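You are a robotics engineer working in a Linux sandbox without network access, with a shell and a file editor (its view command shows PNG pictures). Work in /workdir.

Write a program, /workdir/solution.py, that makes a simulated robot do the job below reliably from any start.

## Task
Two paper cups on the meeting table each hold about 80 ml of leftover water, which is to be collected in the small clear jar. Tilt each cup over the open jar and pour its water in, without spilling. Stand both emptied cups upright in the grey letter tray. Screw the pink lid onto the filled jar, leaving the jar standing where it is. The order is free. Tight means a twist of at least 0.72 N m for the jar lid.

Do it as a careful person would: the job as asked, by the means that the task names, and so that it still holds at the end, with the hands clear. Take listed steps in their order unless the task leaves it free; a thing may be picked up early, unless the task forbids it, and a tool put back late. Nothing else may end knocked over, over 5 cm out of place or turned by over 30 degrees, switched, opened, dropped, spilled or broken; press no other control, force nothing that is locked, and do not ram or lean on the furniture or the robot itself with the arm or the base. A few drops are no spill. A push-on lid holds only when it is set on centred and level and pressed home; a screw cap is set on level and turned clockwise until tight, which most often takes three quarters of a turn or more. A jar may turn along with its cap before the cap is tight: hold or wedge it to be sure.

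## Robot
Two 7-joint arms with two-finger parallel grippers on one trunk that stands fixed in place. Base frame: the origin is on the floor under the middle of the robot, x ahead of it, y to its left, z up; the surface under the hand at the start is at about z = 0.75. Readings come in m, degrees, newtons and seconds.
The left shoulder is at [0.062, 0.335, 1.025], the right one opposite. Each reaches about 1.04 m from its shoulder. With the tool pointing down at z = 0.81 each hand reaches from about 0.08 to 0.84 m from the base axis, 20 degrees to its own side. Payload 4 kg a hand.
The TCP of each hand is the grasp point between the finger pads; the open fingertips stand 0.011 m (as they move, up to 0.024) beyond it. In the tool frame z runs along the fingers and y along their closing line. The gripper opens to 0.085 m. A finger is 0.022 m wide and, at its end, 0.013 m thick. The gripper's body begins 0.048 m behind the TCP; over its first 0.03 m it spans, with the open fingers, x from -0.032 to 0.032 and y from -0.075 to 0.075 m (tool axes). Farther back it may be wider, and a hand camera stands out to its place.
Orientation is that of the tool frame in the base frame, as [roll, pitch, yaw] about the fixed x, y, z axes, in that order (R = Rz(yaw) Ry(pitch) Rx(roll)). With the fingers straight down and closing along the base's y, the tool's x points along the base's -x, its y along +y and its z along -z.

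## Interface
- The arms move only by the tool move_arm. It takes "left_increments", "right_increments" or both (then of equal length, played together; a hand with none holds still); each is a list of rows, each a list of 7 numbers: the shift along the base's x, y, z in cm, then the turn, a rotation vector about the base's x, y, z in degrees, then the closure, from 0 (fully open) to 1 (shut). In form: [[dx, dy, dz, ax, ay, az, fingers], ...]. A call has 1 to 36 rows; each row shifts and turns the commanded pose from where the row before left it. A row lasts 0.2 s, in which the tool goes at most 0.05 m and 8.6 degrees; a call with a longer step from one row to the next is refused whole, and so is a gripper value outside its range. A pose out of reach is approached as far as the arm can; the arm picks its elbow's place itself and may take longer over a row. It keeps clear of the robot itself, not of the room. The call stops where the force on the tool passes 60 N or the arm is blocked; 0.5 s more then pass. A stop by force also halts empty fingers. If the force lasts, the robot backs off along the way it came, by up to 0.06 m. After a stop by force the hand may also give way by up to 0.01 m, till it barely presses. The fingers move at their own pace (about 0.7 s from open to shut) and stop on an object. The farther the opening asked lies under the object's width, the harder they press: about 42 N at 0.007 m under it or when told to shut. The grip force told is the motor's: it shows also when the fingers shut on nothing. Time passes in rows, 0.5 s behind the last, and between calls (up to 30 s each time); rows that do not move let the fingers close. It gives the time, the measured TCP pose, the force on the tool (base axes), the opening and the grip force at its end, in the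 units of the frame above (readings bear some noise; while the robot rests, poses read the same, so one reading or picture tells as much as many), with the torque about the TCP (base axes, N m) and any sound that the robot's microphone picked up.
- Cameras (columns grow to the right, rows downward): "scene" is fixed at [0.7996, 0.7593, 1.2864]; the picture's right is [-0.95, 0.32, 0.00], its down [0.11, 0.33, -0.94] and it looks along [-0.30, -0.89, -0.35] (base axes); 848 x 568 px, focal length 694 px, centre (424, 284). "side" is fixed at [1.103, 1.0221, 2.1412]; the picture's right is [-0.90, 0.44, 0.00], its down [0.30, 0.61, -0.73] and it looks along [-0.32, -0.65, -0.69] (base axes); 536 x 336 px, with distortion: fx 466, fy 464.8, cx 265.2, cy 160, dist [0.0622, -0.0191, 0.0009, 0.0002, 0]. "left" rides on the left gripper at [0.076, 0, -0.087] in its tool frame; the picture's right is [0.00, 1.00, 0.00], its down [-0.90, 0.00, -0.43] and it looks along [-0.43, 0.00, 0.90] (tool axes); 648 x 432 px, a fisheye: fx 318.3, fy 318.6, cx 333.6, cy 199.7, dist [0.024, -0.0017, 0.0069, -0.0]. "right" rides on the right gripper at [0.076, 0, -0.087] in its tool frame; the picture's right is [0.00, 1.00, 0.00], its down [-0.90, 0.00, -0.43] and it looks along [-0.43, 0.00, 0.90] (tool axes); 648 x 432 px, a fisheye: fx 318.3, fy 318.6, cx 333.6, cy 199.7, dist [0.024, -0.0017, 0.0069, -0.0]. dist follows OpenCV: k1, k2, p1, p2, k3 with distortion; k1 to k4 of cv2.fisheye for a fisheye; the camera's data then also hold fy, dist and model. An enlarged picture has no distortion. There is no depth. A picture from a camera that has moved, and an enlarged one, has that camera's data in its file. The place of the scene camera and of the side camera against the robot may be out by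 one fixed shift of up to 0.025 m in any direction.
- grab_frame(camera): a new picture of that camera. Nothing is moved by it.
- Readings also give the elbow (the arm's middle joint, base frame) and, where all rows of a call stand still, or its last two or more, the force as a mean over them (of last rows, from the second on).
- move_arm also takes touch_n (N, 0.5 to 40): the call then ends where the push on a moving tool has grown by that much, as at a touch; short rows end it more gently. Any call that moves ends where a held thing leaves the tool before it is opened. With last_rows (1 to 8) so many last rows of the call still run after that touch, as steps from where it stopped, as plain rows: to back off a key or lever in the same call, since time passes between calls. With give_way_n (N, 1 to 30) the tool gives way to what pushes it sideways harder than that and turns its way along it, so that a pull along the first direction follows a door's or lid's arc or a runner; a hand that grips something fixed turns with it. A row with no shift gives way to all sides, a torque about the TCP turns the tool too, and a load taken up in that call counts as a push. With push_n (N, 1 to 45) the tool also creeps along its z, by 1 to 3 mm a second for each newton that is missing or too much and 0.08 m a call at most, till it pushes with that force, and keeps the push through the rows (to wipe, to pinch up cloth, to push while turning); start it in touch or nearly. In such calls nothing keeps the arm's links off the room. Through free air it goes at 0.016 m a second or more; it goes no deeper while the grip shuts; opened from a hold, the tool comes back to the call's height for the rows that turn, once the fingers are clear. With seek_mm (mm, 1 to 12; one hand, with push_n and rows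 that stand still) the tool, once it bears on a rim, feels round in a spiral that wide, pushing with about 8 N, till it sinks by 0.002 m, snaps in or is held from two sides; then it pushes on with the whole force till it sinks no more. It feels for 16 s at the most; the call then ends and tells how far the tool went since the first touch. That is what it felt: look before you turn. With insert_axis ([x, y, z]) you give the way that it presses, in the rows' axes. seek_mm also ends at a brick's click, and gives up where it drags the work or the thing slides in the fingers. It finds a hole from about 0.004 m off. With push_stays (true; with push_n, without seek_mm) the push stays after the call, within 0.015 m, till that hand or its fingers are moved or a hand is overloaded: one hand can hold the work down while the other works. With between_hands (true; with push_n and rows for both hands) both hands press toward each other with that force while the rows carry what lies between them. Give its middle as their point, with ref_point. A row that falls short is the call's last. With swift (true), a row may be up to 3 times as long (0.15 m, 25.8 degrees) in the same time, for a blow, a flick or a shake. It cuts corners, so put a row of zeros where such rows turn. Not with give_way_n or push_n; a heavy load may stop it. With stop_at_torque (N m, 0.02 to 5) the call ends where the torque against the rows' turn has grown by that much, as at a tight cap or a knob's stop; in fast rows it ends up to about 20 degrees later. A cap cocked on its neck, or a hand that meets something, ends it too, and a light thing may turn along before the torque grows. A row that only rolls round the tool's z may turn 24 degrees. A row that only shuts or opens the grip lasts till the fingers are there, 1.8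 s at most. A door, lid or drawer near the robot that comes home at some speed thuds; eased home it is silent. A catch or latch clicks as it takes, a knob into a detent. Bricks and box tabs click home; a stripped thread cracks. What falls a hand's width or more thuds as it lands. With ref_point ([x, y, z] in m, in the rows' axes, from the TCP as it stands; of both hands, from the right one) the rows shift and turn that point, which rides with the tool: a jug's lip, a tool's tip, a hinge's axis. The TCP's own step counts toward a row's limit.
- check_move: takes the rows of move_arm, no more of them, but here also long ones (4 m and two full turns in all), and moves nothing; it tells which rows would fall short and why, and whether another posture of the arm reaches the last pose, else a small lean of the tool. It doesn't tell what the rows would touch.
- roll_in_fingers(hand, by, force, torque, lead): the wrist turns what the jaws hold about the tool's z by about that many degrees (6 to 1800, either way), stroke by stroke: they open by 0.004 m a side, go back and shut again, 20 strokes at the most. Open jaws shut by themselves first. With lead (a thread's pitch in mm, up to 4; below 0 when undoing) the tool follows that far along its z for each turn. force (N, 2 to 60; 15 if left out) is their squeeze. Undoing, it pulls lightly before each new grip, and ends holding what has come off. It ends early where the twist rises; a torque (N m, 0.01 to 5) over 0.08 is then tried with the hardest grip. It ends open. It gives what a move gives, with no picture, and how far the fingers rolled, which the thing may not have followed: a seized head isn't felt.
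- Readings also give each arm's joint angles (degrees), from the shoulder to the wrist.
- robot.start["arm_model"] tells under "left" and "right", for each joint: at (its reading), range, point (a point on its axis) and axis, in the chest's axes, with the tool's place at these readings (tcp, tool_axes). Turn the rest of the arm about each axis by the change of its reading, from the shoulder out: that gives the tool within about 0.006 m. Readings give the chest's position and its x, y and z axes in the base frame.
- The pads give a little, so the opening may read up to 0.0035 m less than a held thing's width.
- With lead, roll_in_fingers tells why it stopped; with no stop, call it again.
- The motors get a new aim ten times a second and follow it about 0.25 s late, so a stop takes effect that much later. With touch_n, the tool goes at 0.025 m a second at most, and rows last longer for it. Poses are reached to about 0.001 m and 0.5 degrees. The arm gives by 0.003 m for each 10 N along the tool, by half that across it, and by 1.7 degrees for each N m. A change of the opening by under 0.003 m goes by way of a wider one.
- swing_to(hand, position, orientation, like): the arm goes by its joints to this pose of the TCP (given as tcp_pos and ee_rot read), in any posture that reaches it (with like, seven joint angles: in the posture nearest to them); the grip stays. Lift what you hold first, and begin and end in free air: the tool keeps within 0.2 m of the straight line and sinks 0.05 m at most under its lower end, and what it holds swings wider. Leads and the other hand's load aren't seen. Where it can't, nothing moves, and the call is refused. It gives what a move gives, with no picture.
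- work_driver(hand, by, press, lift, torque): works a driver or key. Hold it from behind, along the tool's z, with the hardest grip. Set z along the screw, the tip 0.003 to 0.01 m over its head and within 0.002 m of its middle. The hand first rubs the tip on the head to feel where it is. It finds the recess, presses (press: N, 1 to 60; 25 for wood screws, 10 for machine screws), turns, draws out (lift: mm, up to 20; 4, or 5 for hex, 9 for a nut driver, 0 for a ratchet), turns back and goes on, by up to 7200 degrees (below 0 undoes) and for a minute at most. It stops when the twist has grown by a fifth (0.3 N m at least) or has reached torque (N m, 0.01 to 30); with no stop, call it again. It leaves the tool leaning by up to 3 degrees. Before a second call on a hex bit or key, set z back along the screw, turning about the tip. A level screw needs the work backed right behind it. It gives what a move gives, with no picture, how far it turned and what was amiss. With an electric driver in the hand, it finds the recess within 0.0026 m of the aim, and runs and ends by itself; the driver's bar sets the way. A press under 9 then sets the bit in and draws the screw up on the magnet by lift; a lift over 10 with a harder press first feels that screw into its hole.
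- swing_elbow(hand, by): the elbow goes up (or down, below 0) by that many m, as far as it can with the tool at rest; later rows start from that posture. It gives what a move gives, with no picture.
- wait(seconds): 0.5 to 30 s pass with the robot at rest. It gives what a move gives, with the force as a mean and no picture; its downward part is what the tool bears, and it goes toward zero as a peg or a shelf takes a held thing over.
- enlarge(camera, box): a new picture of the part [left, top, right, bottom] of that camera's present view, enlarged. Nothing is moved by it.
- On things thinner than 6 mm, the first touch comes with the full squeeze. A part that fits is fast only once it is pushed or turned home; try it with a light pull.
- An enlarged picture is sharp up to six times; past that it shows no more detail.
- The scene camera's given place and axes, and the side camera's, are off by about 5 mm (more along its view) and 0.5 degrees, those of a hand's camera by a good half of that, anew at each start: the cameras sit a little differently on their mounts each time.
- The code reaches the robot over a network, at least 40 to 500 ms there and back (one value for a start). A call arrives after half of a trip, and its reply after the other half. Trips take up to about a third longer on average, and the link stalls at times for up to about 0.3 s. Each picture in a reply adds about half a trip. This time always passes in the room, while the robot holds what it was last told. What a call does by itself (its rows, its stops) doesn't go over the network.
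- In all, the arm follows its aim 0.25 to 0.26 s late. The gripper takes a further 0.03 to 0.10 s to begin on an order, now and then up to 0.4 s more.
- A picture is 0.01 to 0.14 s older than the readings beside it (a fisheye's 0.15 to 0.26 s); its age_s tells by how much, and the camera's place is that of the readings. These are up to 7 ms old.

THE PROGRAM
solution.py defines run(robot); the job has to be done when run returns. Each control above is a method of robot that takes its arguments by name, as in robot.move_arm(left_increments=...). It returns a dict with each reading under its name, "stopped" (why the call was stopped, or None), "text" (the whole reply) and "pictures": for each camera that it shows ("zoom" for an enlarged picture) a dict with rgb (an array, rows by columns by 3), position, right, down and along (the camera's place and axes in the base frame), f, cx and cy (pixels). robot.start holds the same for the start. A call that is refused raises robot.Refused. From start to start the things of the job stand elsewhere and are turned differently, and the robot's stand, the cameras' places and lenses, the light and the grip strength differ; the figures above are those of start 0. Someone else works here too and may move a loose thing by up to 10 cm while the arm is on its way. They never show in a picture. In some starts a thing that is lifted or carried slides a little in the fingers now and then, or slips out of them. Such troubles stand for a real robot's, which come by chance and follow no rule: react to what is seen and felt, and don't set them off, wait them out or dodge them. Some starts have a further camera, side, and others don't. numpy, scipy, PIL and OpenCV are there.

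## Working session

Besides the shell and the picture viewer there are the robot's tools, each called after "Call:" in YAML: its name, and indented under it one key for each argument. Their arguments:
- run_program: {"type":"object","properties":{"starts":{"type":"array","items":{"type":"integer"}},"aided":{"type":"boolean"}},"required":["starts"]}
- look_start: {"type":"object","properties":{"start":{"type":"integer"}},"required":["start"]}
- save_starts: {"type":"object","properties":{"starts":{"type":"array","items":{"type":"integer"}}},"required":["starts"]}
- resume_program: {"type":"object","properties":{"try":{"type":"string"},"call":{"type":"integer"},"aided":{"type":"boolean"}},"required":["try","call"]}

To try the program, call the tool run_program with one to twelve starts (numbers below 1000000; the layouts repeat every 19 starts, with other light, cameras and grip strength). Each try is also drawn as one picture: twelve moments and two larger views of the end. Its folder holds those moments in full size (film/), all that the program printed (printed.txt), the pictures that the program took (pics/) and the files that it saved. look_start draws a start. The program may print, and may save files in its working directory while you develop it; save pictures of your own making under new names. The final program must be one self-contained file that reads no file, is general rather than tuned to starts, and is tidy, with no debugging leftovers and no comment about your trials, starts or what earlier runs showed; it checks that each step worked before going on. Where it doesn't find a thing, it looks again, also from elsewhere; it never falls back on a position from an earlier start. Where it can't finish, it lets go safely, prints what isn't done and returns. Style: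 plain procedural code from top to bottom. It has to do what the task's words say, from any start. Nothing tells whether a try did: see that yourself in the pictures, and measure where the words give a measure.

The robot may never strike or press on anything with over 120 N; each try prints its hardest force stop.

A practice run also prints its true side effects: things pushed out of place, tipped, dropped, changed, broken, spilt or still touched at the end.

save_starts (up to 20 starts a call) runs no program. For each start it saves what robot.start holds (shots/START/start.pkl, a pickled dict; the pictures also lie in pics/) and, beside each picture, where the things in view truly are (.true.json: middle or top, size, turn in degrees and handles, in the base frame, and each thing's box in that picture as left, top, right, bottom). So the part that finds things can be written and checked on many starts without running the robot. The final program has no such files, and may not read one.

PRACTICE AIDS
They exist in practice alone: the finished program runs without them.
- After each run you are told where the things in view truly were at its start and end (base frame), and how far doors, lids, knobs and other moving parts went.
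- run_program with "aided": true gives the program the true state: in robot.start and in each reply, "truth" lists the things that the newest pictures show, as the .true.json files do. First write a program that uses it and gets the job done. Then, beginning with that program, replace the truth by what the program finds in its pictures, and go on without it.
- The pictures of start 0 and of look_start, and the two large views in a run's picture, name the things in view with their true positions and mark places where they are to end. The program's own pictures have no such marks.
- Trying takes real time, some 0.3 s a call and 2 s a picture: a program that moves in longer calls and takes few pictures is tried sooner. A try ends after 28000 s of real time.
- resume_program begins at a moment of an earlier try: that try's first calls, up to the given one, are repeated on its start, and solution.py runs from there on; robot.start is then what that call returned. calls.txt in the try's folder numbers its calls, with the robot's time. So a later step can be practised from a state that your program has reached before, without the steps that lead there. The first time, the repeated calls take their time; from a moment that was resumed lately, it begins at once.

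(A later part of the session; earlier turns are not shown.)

Call:
run_program:
  starts: [28,24,19,30]
  aided: true

```text
start 28: the program crashed; ended at 198 s after 87 calls; force stops 0; side effects: cup tipped; picture: runs/012_start28/film.png
truly, at the start (base frame, m): paper cup middle [0.625, 0.376, 0.806], turned -168.0 degrees; plastic jar middle [0.67, 0.054, 0.796], turned -9.0 degrees; letter tray top [0.987, -0.087, 0.754], turned -78.0 degrees; paper cup middle [0.657, -0.313, 0.806], turned -122.0 degrees; jar lid middle [0.57, -0.1, 0.757], turned -90.0 degrees
truly, at the end (base frame, m): paper cup middle [1.034, -0.087, 0.81], turned 148.0 degrees; plastic jar middle [0.67, 0.054, 0.796], turned -9.0 degrees; letter tray top [0.987, -0.087, 0.754], turned -78.0 degrees; paper cup middle [0.724, 0.238, 0.787], turned -14.0 degrees; jar lid middle [0.57, -0.1, 0.757], turned -90.0 degrees; letter tray middle [0.987, -0.087, 0.783], turned -78.0 degrees
truly, parts that move: cable box lid turns from 0 (shut) to 105 (open) degrees: -0 at the start, -0 to -0 on the way, -0 at the end
5. 45.]
weight 0.7
110.8 hold right [ 1.4 -0.3 -3.8] lean 22.6 fit 0.62 grip 0.0701 5.6
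      true (array([  9.8,  -0.1, -10.1]), 0) pitch/roll [25.  0.]
110.8 plan right [ 0.97 -0.1   0.97  9.01 22.64  0.  ] effort 1.8 best 1.8
118.9 as_planned tray True [  0.9961  -0.0845 281.6018]
118.9 hold right [ 3.6  0.4 -2.1] lean 25.0 fit 0.77 grip 0.0694 4.9
      true (array([10.8, -0.7, -8. ]), 2) pitch/roll [23.  0.]
126.8 hold right [ 3.2 -0.1 -1.4] lean 24.3 fit 0.81 grip 0.0694 4.5
      true (array([11.3, -0.4, -8.2]), 1) pitch/roll [25.  0.]
130.2 STOP right stopped in row 12 (right hand): the force on the tool changed by as much as was asked; the [ 1.023 -0.088  0.818  9.018 24.656  0.   ] [0.4, 0.8, 1.0]
135.7 as_planned cup True [ 1.0351 -0.0869]
149.2 plan right [ 0.65 -0.32  0.81 44.07 25.    0.  ] effort 0.6 best 0.6
155.4 as_planned cup True [ 0.6577 -0.3133]
165.1 hold right [ 2.3  0.3 -2. ] lean 24.4 fit 0.75 grip 0.0692 5.3
      true (array([10.7, -0.4, -8.6]), 0) pitch/roll [25.  0.]
167.7 hold right [ 2.3  0.2 -1.7] lean 24.2 fit 0.8 grip 0.0692 5.5
      true (array([10.5, -0.4, -8.3]), 0) pitch/roll [25.  0.]
167.7 plan right [  0.67   0.09   0.92  26.62  25.   122.  ] effort 0.0 best 0.0
175.9 as_planned jar True [0.6703 0.0538]
182.0 hold right [ 7.5 -1.1 -2.4] lean 20.8 fit 0.64 grip 0.0692 5.1
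      true (array([13.5, -0.3, -9. ]), 42) pitch/roll [25. 45.]
198.0 STOP right stopped in row 12 (right hand): the held thing left the tool; the commanded pose is now th [ 0.651  0.109  0.9   27.367 25.    92.5  ] [-0.4, 0.2, -1.8]
Traceback (most recent call last):
  File "solution.py", line 1017, in run
    clear_cup(job, cup)
    ~~~~~~~~~^^^^^^^^^^
  File "solution.py", line 838, in clear_cup
    pour(job, hand, cup)
    ~~~~^^^^^^^^^^^^^^^^
  File "solution.py", line 787, in pour
    move(job, hand, path[:0:-1], spin=4)
    ~~~~^^^^^^^^^^^^^^^^^^^^^^^^^^^^^^^^
  File "solution.py", line 564, in move
    need(not trouble, f"the {hand} arm stopped: {trouble}")
    ~~~~^^^^^^^^^^^^^^^^^^^^^^^^^^^^^^^^^^^^^^^^^^^^^^^^^^^
  File "solution.py", line 511, in need
    raise RuntimeError(trouble)
RuntimeError: the right arm stopped: stopped in row 12 (right hand): the held thing left the tool; the commanded pose is now the measured one

start 24: the program crashed; ended at 306 s after 123 calls; force stops 0; side effects: clip jar/cap is still touched; picture: runs/012_start24/film.png
truly, at the start (base frame, m): paper cup middle [0.887, 0.24, 0.806], turned -132.0 degrees; plastic jar middle [0.801, -0.172, 0.796], turned 102.0 degrees; letter tray top [1.084, -0.12, 0.754], turned -74.0 degrees; paper cup middle [0.695, -0.345, 0.806], turned -6.0 degrees; jar lid middle [0.67, -0.1, 0.757], turned -90.0 degrees
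truly, at the end (base frame, m): paper cup middle [1.002, -0.194, 0.81], turned -145.0 degrees; plastic jar middle [0.801, -0.172, 0.796], turned 102.0 degrees; letter tray top [1.084, -0.12, 0.754], turned -74.0 degrees; paper cup middle [1.039, -0.071, 0.81], turned 55.0 degrees; jar lid middle [0.802, -0.392, 0.914], turned -116.0 degrees; letter tray middle [1.084, -0.12, 0.783], turned -74.0 degrees
truly, parts that move: cable box lid turns from 0 (shut) to 105 (open) degrees: -0 at the start, -0 to -0 on the way, -0 at the end
8,  -0.6, -11.5]), 0) pitch/roll [25.  0.]
186.2 plan right [   0.82   -0.2     0.91    6.38   25.   -122.  ] effort 0.0 best 0.0
195.2 as_planned jar True [ 0.8003 -0.1733]
202.0 hold right [ 5.   0.2 -4.3] lean 23.2 fit 0.71 grip 0.0695 6.2
      true (array([ 14.2,  -0.7, -11.1]), 41) pitch/roll [ 25. -45.]
weight 0.64
228.6 hold right [ 5.7  0.3 -5.6] lean 24.6 fit 0.68 grip 0.0695 5.4
      true (array([ 14.3,  -0.3, -11.3]), 0) pitch/roll [25.  0.]
228.6 plan right [ 0.93 -0.22  0.97 17.88 24.62  0.  ] effort 1.7 best 1.7
234.1 as_planned tray True [  1.0812  -0.1205 286.2679]
234.1 hold right [ 5.7  0.2 -5.7] lean 25.1 fit 0.73 grip 0.0695 5.3
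      true (array([ 14.1,  -1.2, -11.6]), 1) pitch/roll [25.  0.]
243.5 hold right [ 4.9 -0.1 -3.8] lean 22.9 fit 0.77 grip 0.0695 5.9
      true (array([ 13.4,  -0.2, -10.7]), 0) pitch/roll [25.  0.]
247.2 STOP right stopped in row 11 (right hand): the force on the tool changed by as much as was asked; the [ 0.989 -0.198  0.822 17.966 24.028  0.   ] [-0.5, 0.6, 0.5]
253.1 as_planned cup True [ 1.0022 -0.1937]
267.3 plan right [ 0.67 -0.1   0.77 21.52 72.    0.  ] effort 0.1 best 0.1
273.5 as_planned lid True [ 0.67   -0.0995]
284.9 lid hold [  0.   -0.4 -23.9] (array([ -0.8,   0.2, -16.1]), 0)
290.9 plan left [  0.79  -0.17   0.79 -34.43  10.     0.  ] effort 0.2 best 0.2
298.1 as_planned jar True [ 0.8021 -0.1735]
306.1 STOP left out of reach [  0.727  -0.124   0.881 -33.44   10.      0.   ] [0.1, -1.0, 0.3]
Traceback (most recent call last):
  File "solution.py", line 1018, in run
    close_jar(job)
    ~~~~~~~~~^^^^^
  File "solution.py", line 962, in close_jar
    hold_jar(job, holder)
    ~~~~~~~~^^^^^^^^^^^^^
  File "solution.py", line 876, in hold_jar
    reach_round(job, hand, job.jar, JAR_GRIP, JAR_PITCH, JAR_AHEAD)
    ~~~~~~~~~~~^^^^^^^^^^^^^^^^^^^^^^^^^^^^^^^^^^^^^^^^^^^^^^^^^^^^
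  File "solution.py", line 731, in reach_round
    move(job, hand, plan[1], speed=0.025)
    ~~~~^^^^^^^^^^^^^^^^^^^^^^^^^^^^^^^^^
  File "solution.py", line 564, in move
    need(not trouble, f"the {hand} arm stopped: {trouble}")
    ~~~~^^^^^^^^^^^^^^^^^^^^^^^^^^^^^^^^^^^^^^^^^^^^^^^^^^^
  File "solution.py", line 511, in need
    raise RuntimeError(trouble)
RuntimeError: the left arm stopped: out of reach

start 19: the program crashed; ended at 69 s after 27 calls; force stops 0; side effects: cup is still touched; picture: runs/012_start19/film.png
truly, at the start (base frame, m): paper cup middle [0.311, 0.008, 0.806], turned 15.0 degrees; plastic jar middle [0.496, 0.013, 0.796], turned 171.0 degrees; letter tray top [0.865, -0.218, 0.754], turned 168.0 degrees; paper cup middle [0.407, -0.276, 0.806], turned -12.0 degrees; jar lid middle [0.32, -0.15, 0.757], turned -90.0 degrees
truly, at the end (base frame, m): paper cup middle [0.31, 0.01, 0.806], turned 16.0 degrees; plastic jar middle [0.496, 0.013, 0.796], turned 171.0 degrees; letter tray top [0.865, -0.218, 0.754], turned 168.0 degrees; paper cup middle [0.407, -0.276, 0.806], turned -12.0 degrees; jar lid middle [0.32, -0.15, 0.757], turned -90.0 degrees
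search jar [0.497 0.014] 0.77
search lid [ 0.322 -0.148] 0.89
search cup [0.311 0.01 ] 0.76
search cup [ 0.407 -0.274] 0.64
search tray [  0.866  -0.207 168.991] 0.56
52.5 survey done
found [('jar', array([0.497, 0.014])), ('lid', array([ 0.322, -0.148])), ('cup', array([0.311, 0.01 ])), ('cup', array([ 0.407, -0.274])), ('tray', array([  0.866,  -0.207, 168.991]))] [-0.10065688  0.20137259]
52.5 plan right [  0.32   0.     0.81 126.15  25.     0.  ] effort 2.0 best 2.0
58.6 as_planned cup True [0.3109 0.0079]
68.9 STOP right stopped in row 2 (right hand): the held thing left the tool; the commanded pose is now the [  0.317   0.001   0.813 126.088  25.      0.   ] [-0.1, 0.6, 0.6]
Traceback (most recent call last):
  File "solution.py", line 1017, in run
    clear_cup(job, cup)
    ~~~~~~~~~^^^^^^^^^^
  File "solution.py", line 836, in clear_cup
    pick_cup(job, hand, cup)
    ~~~~~~~~^^^^^^^^^^^^^^^^
  File "solution.py", line 760, in pick_cup
    move(job, hand, shifted(job.pose[hand], up=0.02), speed=0.008)
    ~~~~^^^^^^^^^^^^^^^^^^^^^^^^^^^^^^^^^^^^^^^^^^^^^^^^^^^^^^^^^^
  File "solution.py", line 564, in move
    need(not trouble, f"the {hand} arm stopped: {trouble}")
    ~~~~^^^^^^^^^^^^^^^^^^^^^^^^^^^^^^^^^^^^^^^^^^^^^^^^^^^
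  File "solution.py", line 511, in need
    raise RuntimeError(trouble)
RuntimeError: the right arm stopped: stopped in row 2 (right hand): the held thing left the tool; the commanded pose is now the measured one

start 30: the program ran to its end; ended at 352 s after 153 calls; force stops 0; side effects: none; picture: runs/012_start30/film.png
truly, at the start (base frame, m): paper cup middle [0.675, 0.185, 0.806], turned 55.0 degrees; plastic jar middle [0.65, -0.176, 0.796], turned -91.0 degrees; letter tray top [1.034, 0.148, 0.754], turned 69.0 degrees; paper cup middle [0.787, -0.311, 0.806], turned 137.0 degrees; jar lid middle [0.62, -0.05, 0.757], turned -90.0 degrees
truly, at the end (base frame, m): paper cup middle [0.991, 0.219, 0.81], turned 114.0 degrees; plastic jar middle [0.658, -0.169, 0.796], turned -84.0 degrees; letter tray top [1.033, 0.148, 0.754], turned 69.0 degrees; paper cup middle [1.041, 0.117, 0.81], turned 143.0 degrees
truly, parts that move: cable box lid turns from 0 (shut) to 105 (open) degrees: -0 at the start, -0 to -0 on the way, -0 at the end
   ] [0.3, -0.1, 0.5]
139.6 as_planned cup True [1.0427 0.1172]
153.6 plan left [  0.67   0.19   0.81 -55.75  25.     0.  ] effort 0.5 best 0.5
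160.3 as_planned cup True [0.6767 0.1842]
170.4 hold left [ 2.3 -0.1 -3.4] lean 23.4 fit 0.64 grip 0.0688 5.9
      true (array([11.3,  0.1, -9.4]), 0) pitch/roll [25.  0.]
173.0 hold left [ 2.  -0.3 -2.6] lean 22.5 fit 0.76 grip 0.0688 5.8
      true (array([10.6,  0.2, -9.5]), 0) pitch/roll [25.  0.]
173.0 plan left [   0.65   -0.2     0.92  -40.27   25.   -122.  ] effort 0.0 best 0.0
181.2 as_planned jar True [ 0.6596 -0.171 ]
187.1 hold left [ 2.2 -0.3 -3.5] lean 23.7 fit 0.69 grip 0.069 5.7
      true (array([11.2,  0.7, -9.3]), 40) pitch/roll [ 25. -45.]
weight 0.91
211.3 hold left [ 2.4 -0.  -4.2] lean 24.6 fit 0.69 grip 0.069 5.1
      true (array([11.2,  0.5, -8.4]), 0) pitch/roll [25.  0.]
211.3 plan left [ 0.92  0.21  0.97  7.01 24.59  0.  ] effort 1.9 best 1.9
219.5 as_planned tray True [ 1.0453  0.144  69.002 ]
219.5 hold left [ 2.2 -0.5 -2.6] lean 24.1 fit 0.69 grip 0.069 5.5
      true (array([10.8, -0.3, -8.8]), 1) pitch/roll [25.  0.]
227.9 hold left [ 2.  -0.6 -3.6] lean 21.6 fit 0.71 grip 0.069 5.4
      true (array([10.8,  0.3, -9.6]), 1) pitch/roll [24.  0.]
229.8 STOP left stopped in row 4 (left hand): the force on the tool changed by as much as was asked; the c [ 0.981  0.218  0.829  7.048 24.142  0.   ] [-0.2, -0.9, 0.5]
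235.2 as_planned cup True [0.9925 0.2193]
248.6 plan right [ 0.62 -0.05  0.77 57.24 90.    0.  ] effort 0.9 best 0.9
254.5 as_planned lid True [ 0.6201 -0.0499]
264.5 lid hold [ -1.6  -0.3 -22.4] (array([ -1.5,   0. , -14.3]), 0)
270.1 plan left [  0.66  -0.16   0.79 -64.25  10.     0.  ] effort 0.4 best 0.4
276.5 as_planned jar True [ 0.6611 -0.1725]
stroke 90 165.2445536396936 -134.7554463603064
295.1 lid hold [ -2.6  -0.4 -23.7] (array([ -1.4,  -0.2, -14.8]), 0)
touch [ 0.66   -0.1705  0.8324] jar [ 0.6597 -0.1708] 0.57
settled [ 0.6577 -0.1697  0.8344] 0.93
317.2 STOP right stopped in row 20 (right hand): the torque grew by the amount asked; the commanded pose is [  0.659  -0.17    0.853 -86.501  90.      0.   ] [1.6, 1.0, 0.6]
turned 252 twist -0.39 [1.6, 1.0, 0.6] 0.31 [0.6589, -0.1702, 0.8534] t asked; the commanded pose is now the measured one
turned 257 twist 0.75 [-1.1, -0.5, 2.5] -0.71 [0.6584, -0.1705, 0.8534] 
turned 262 twist 1.0 [-2.9, 0.5, 4.5] -0.96 [0.6579, -0.1706, 0.8533] 
turned 267 twist 1.21 [-2.9, 0.0, 3.3] -1.18 [0.6576, -0.1705, 0.8532] 
done 351.6
```

```bash
cd /workdir; wc -l src/*.py dev/*.py; cat src/00_head.py src/10_geom.py
```

```text
   43 src/00_head.py
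   74 src/10_geom.py
   63 src/20_pics.py
   17 src/30_calib.py
  117 src/40_find.py
  190 src/50_plan.py
  124 src/60_move.py
   90 src/70_look.py
  122 src/80_cups.py
  141 src/85_lid.py
   38 src/90_run.py
   85 dev/base0.py
   34 dev/data.py
   28 dev/m1.py
   15 dev/m2.py
   45 dev/m3.py
   15 dev/m4.py
    8 dev/m5.py
   20 dev/m6.py
   20 dev/m7.py
   24 dev/t1.py
   11 dev/t2.py
   24 dev/t3.py
   13 dev/t4.py
    7 dev/t5.py
   54 dev/trace.py
 1422 total
"""Pour two paper cups into the jar, stand them in the letter tray, and screw the jar's lid on.

The hand cameras find the things. A pose is a row of x, y, z, azimuth, pitch and roll: the fingers
point along the azimuth, pitched down, and at no roll they close level, with the camera on top.
A plan is a list of poses. Each step makes many plans and takes the easiest that the arm can follow.
"""
from types import SimpleNamespace

import cv2
import numpy as np
from scipy.spatial.transform import Rotation

# The things (m). Heights count from the surface that a thing stands on.
TABLE = 0.75
CUP_HEIGHT, CUP_RIM, CUP_FOOT, CUP_TAPER = 0.112, 0.0448, 0.0295, 0.13
SQUEEZE, BULGE = 0.001, 0.3
SLEEVE, BAND = (0.020, 0.0865), (0.045, 0.061)
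JAR_HEIGHT, JAR_RADIUS = 0.093, 0.036
RING_HEIGHT, RING_RADIUS = 0.076, 0.029
LID_HEIGHT, LID_RADIUS = 0.015, 0.0305
LID_SEATED, THREAD_LEAD = 0.0845, 0.004
TRAY_HALF, TRAY_WALL, TRAY_FLOOR, TRAY_STUB = np.array([0.1275, 0.1725]), 0.065, 0.004, 0.05

# The robot.
HANDS = ("left", "right")
SIDE = {"left": 1, "right": -1}
OTHER = {"left": "right", "right": "left"}
SHOULDER = {hand: np.array([0.062, 0.335 * SIDE[hand], 1.025]) for hand in HANDS}
UPPER_ARM, FOREARM, HAND_LENGTH = 0.4208, 0.3143, 0.3095
FULL_GAP = 0.085
CAMERA_MOUNT, CAMERA_TILT = np.array([0.076, 0.0, -0.087]), np.radians(25.5)
UP = np.array([0.0, 0.0, 1.0])

# How the things are handled.
TRAVEL = 0.22                                    # height of the TCP at which a held cup clears everything
CUP_PITCH, CUP_GRIP, CUP_AHEAD, CUP_GAP = 25, 0.064, 0.010, 0.0675
JAR_PITCH, JAR_GRIP, JAR_AHEAD = 10, 0.04, 0.008
LID_GRIP, LID_LOOSE, LID_TRAVEL = 0.021, 0.07, 0.18
TIGHT, TIGHT_ENOUGH = 1.05, 0.8                  # N m
POUR = np.array([                                # roll; the lip's distance short of the jar's axis, and over its mouth
    [45, 0.012, 0.125], [45, 0.012, 0.05], [60, 0.008, 0.028], [72, 0.006, 0.017],
    [82, 0.005, 0.013], [103, 0.004, 0.012], [122, 0.002, 0.012]])
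GLANCES = ((30, 30), (30, 55), (0, 30), (0, 60), (-35, 35), (45, 20), (-35, 60))    # inward azimuth, pitch


# ---------------------------------------------------------------- geometry

def length(v):
    return np.linalg.norm(v, axis=-1)


def unit(v):
    return v / np.maximum(length(v), 1e-12)[..., None]


def heading(degrees):
    """Level unit vectors that point this many degrees left of the base's x."""
    a = np.radians(degrees)
    return np.stack([np.cos(a), np.sin(a), np.zeros_like(a)], -1)


def bearing(v):
    return np.degrees(np.arctan2(v[..., 1], v[..., 0]))


def at(xy, height):
    """Points at a height over the table."""
    xy = np.asarray(xy, float)[..., :2]
    return np.concatenate([xy, np.full(xy.shape[:-1] + (1,), TABLE + height)], -1)


def grid(*axes):
    return np.stack(np.meshgrid(*axes, indexing="ij"), -1).reshape(-1, len(axes))


def square(half, step):
    return grid(*[np.arange(-half, half + step / 2, step)] * 2)


def line(a, b, count):
    return a[..., None, :] + np.linspace(0, 1, count)[:, None] * (b - a)[..., None, :]


def arc(centre, radius, azimuth, start, stop, count):
    """Level arcs, with their ends given in degrees from an azimuth."""
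    return centre[..., None, :] + radius * heading(np.asarray(azimuth)[..., None] + np.linspace(start, stop, count))


def on_tray(tray, points):
    """Points given along the tray's own x and y, on the table, for rows of x, y, yaw."""
    yaw = tray[..., 2:]
    return at(tray, 0)[..., None, :] + points[:, :1] * heading(yaw) + points[:, 1:] * heading(yaw + 90)


def tray_outline(tray):
    """The foot of the tray's wall, anticlockwise from one end of the gap in its front to the other."""
    x, y = TRAY_HALF
    return on_tray(tray, np.array([[x - TRAY_STUB, -y], [x, -y], [x, y], [-x, y], [-x, -y], [TRAY_STUB - x, -y]]))


def poses(points, azimuth, pitch, roll=0.0):
    return np.stack(np.broadcast_arrays(*np.moveaxis(points, -1, 0), azimuth, pitch, roll), -1).astype(float)


def frames(pose):
    """The tool's axes at poses, as the columns of matrices."""
    turns = Rotation.from_euler("ZYZ", pose.reshape(-1, 6)[:, 3:] + [0, 90, 180], degrees=True)
    return turns.as_matrix().reshape(pose.shape[:-1] + (3, 3))


def shifted(pose, back=0.0, up=0.0):
    """Poses drawn back against their azimuth and raised."""
    return np.concatenate([pose[..., :3] - back * heading(pose[..., 3]) + up * UP, pose[..., 3:]], -1)


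def raised(pose, height=TRAVEL):
    return shifted(pose, up=np.maximum(TABLE + height - pose[..., 2:3], 0))
```

```bash
cd /workdir; cat src/20_pics.py src/30_calib.py src/40_find.py
```

```text
# ---------------------------------------------------------------- pictures

def with_features(picture):
    """The picture with maps of how bright, pink, tan and tray-grey each pixel is."""
    r, g, b = cv2.split(cv2.GaussianBlur(picture["rgb"].astype(np.float32), (0, 0), 0.6))
    total = r + g + b + 30
    light = np.log(total)
    bright = light > np.percentile(light, 70)
    red, blue = (hue - np.median(hue[bright]) for hue in ((r - g) / total, (b - g) / total))
    return dict(picture, light=light, pink=np.minimum(red, 2 * blue), tan=np.minimum(red - blue, -3 * blue),
                grey=np.exp(-((red + 0.018) ** 2 + (blue - 0.03) ** 2) / 0.022 ** 2),
                colour=cv2.merge([light, 5 * red, 5 * blue]))


def project(view, points):
    """Pixels of base-frame points in a fisheye view."""
    axes = np.array([view["right"], view["down"], view["along"]])
    x, y, z = np.moveaxis((points - view["position"]) @ axes.T, -1, 0)
    r = np.hypot(x, y) + 1e-9
    angle = np.arctan2(r, z)
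    scale = angle * np.polyval([*view["dist"][::-1], 1], angle * angle) / r
    return np.stack([view["f"] * x * scale + view["cx"], view["fy"] * y * scale + view["cy"]], -1)


def sample(image, pixels):
    """The image's values at these pixels, NaN outside it."""
    flat = pixels.reshape(-1, 2).astype(np.float32)
    padded = np.pad(flat, ((0, -len(flat) % 1024), (0, 0))).reshape(-1, 1024, 2)
    values = cv2.remap(image, padded, None, cv2.INTER_LINEAR, borderValue=(np.nan,) * 4)
    return values.reshape(-1, *image.shape[2:])[:len(flat)].reshape(pixels.shape[:-1] + image.shape[2:])


def across(view, feature, curve, width):
    """A feature left of, on and right of curves (..., n, 3), about this many metres to either side."""
    reach = np.clip(width * view["f"] / length(curve[..., 0, :] - view["position"]).mean(), 1, 16)
    image = cv2.GaussianBlur(view[feature], (0, 0), 0.4 * reach)
    pixels = project(view, curve)
    left = unit(np.gradient(pixels, axis=-2))[..., ::-1] * [reach, -reach]
    return sample(image, pixels + left), sample(image, pixels), sample(image, pixels - left)


def steps(view, feature, curve, width, full):
    """For each point of a curve, from -1 to 1, how much higher a feature is on its left."""
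    left, _, right = across(view, feature, curve, width)
    return np.nan_to_num(np.tanh((left - right) / full))


def edges(view, curve, width, full):
    """For each point of a curve, from 0 to 1, how much the colour changes across it."""
    left, middle, right = across(view, "colour", curve, width)
    change = length(left - middle) + length(right - middle)
    return np.nan_to_num(np.tanh(change / full))


def climb(score, tried, step, width, rounds=6):
    """The best of the tried rows, bettered on ever finer grids with ever sharper edges. Gives its score too."""
    offsets = grid(*[np.arange(-2, 3)] * len(step)) * step
    for i in range(rounds):
        best = tried[score(tried, width * 0.7 ** i).argmax()]
        tried = best + offsets * 0.55 ** (i + 1)
    return best, score(best[None], width * 0.5)[0]


def camera_place(view):
    """Where a hand's camera sits in the tool frame, from the edges of the open finger pads. Gives the fit too."""
    c, s = np.cos(CAMERA_TILT), np.sin(CAMERA_TILT)
    view = dict(view, position=np.zeros(3), right=[0, 1, 0], down=[-c, 0, -s], along=[-s, 0, c])
    y = FULL_GAP / 2
    corners = np.array([[[0.011, y + 0.0055, 0.0071], [0.011, y + 0.001, 0.0071]],
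                        [[0.006, y, 0.011], [-0.006, y, 0.011]],
                        [[-0.011, y, 0.005], [-0.011, y, -0.022]]])
    pad = line(corners[:, 0], corners[:, 1], 10)
    outline = np.concatenate([pad[:, ::-1], pad * [1, -1, 1]])

    def score(places, width):
        return steps(view, "light", outline - places[:, None, None], width, 1.0).mean((1, 2))

    return climb(score, CAMERA_MOUNT + grid(*[np.linspace(-0.01, 0.01, 15)] * 3), [0.0014] * 3, 0.0012)


# ---------------------------------------------------------------- finding things
# Each *_fit says, from about 0 to 1, how well a view shows the thing with its foot at each of some points.

def cup_fit(view, feet, width):
    """A white rim over a tan sleeve with a dark band."""
    facing = bearing(view["position"] - feet)

    def girth(height, start, stop, count=8):
        return arc(feet + height * UP, CUP_FOOT + CUP_TAPER * height, facing, start, stop, count)

    sleeve = np.stack([girth(SLEEVE[0], -55, 55), girth(SLEEVE[1], 60, -60)], 1)
    band = np.stack([girth(BAND[0], 55, -55), girth(BAND[1], -55, 55)], 1)
    rim = arc(feet + CUP_HEIGHT * UP, CUP_RIM, facing, 0, 345, 24)
    return (0.5 * steps(view, "tan", sleeve, width, 0.08).mean((1, 2))
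            + 0.2 * steps(view, "tan", band, width, 0.08).mean((1, 2)) + 0.3 * edges(view, rim, width, 0.3).mean(1))


def jar_fit(view, feet, width):
    """A thin pink ring round the neck."""
    left, middle, right = across(view, "pink", arc(feet + RING_HEIGHT * UP, RING_RADIUS, 0, 0, 350, 36), width + 0.003)
    return np.nan_to_num(np.tanh((middle - (left + right + np.abs(left - right)) / 2) / 0.03)).clip(0).mean(1)


def lid_fit(view, feet, width):
    """A level pink disc, whose outline is its lower edge where the side faces the camera, else its upper one."""
    low = arc(feet, LID_RADIUS, 0, 0, 350, 36)
    facing = ((low - feet[:, None]) * (view["position"] - low)).sum(-1) > 0
    lower, upper = steps(view, "pink", np.stack([low, low + LID_HEIGHT * UP]), width, 0.1)
    return np.where(facing, lower, upper).mean(1)


def tray_fit(view, trays, width):
    """A grey box with a gap in its front, for rows of x, y, yaw."""
    corners = tray_outline(trays)
    start, stop = corners[:, [1, 2, 3, 5]], corners[:, [2, 3, 4, 0]]
    low = line(start, stop, 14)[:, :, 1:-1]
    high = low + TRAY_WALL * UP
    lower = (np.cross(stop - start, view["position"] - start)[..., 2] < 0) | [False, False, False, True]
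    outline = steps(view, "grey", np.where(lower[..., None, None], low, high), width, 0.5).mean((1, 2))
    return 0.7 * outline + edges(view, high, width, 0.4).mean(2) @ [0.12, 0.12, 0.12, -0.12]


def together(fit, views, rows, width):
    """The best fit in any of the views, where a far view counts less than a near one."""
    distances = [length(at(rows, 0) - view["position"]) for view in views]
    return np.max([fit(view, rows, width) * (1.1 - 0.3 * d) for view, d in zip(views, distances)], 0)


def showing(views, feature, height, spread, level, spots):
    """The spots that have a feature of at least this level within some pixels, in any view."""
    kernel = np.ones((spread, spread), np.uint8)
    values = [sample(cv2.dilate(cv2.blur(view[feature], (2, 2)), kernel), project(view, at(spots, height))) for view in views]
    return spots[np.nan_to_num(values).max(0) > level]


def find_round(fit, views, spots, step, height=0.0):
    """Where among the spots a round thing that stands at this height is seen best, and its fit."""
    if not len(spots):
        return np.zeros(2), 0.0
    return climb(lambda xy, width: together(fit, views, at(xy, height), width), spots, [step] * 2, step)


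def find_tray(views, spots, yaws, last=None):
    """The tray's x, y and yaw, and its fit. What the views leave open stays as it last was."""
    def score(rows, width):
        change = 0 if last is None else length((rows - last) * [1, 1, 0.003])
        return together(tray_fit, views, rows, width) - np.minimum(2 * change, 0.06)

    trays = np.array([[*spot, yaw] for spot in spots for yaw in yaws])
    starts = trays[np.argsort(-score(trays, 0.015))[:4]]
    return max((climb(score, start[None], [0.015, 0.015, 6], 0.012) for start in starts), key=lambda found: found[1])


def find_table_edge(views, thing):
    """The table's near edge, as the azimuth of the way onto the table and the edge's distance from the base."""
    def score(lines, width):
        ahead, left = heading(lines[:, 0]), heading(lines[:, 0] + 90)
        middle = at(ahead * lines[:, 1:] + left * (left @ thing)[:, None], 0)
        edge = line(middle + 0.7 * left, middle - 0.7 * left, 50)
        behind = ahead @ thing > lines[:, 1]
        return behind * sum(steps(view, "light", edge, width, 0.6).mean(1) for view in views)

    return climb(score, grid(np.arange(-70, 71, 2), np.arange(0.05, 0.9, 0.015)), [2, 0.015], 0.02)[0]


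def rim_points(middle, axis, side, squeeze=0.0):
    """Points round the rim of a cup that is squeezed by so much from either side."""
    a = np.radians(np.arange(0, 360, 7.5))[:, None]
    return (middle[..., None, :] + (CUP_RIM - squeeze) * np.cos(a) * side
            + (CUP_RIM + BULGE * squeeze) * np.sin(a) * np.cross(axis, side)[..., None, :])


def find_rim(view, expected, squeeze):
    """The middle of a held cup's rim and the cup's axis in the tool frame, near the expected ones, and the fit."""
    side, upright = view["axes"][:, 1], view["axes"] @ expected[1]
    ahead = np.cross(side, upright)

    def placed(rows):
        lean = np.radians(rows[:, 3:])
        return (view["tcp"] + view["axes"] @ expected[0] + rows[:, :3] @ [ahead, side, upright],
                upright * np.cos(lean) + ahead * np.sin(lean))

    def score(rows, width):
        return edges(view, rim_points(*placed(rows), side, squeeze), width, 0.5).mean(1)

    near = grid(np.linspace(-0.015, 0.02, 15), [0], np.linspace(-0.025, 0.01, 15), np.linspace(-15, 15, 7))
    best, fit = climb(score, near, [0.002, 0.001, 0.002, 3], 0.002)
    middle, axis = placed(best[None])
    return np.concatenate([middle - view["tcp"], axis]) @ view["axes"], fit


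def find_lid(view, guess):
    """The middle of a level lid's lower edge, near a guess, and the fit."""
    near = guess + grid(*[np.linspace(-0.012, 0.012, 7)] * 3)
    return climb(lambda feet, width: lid_fit(view, feet, width), near, [0.004] * 3, 0.003, rounds=8)
```

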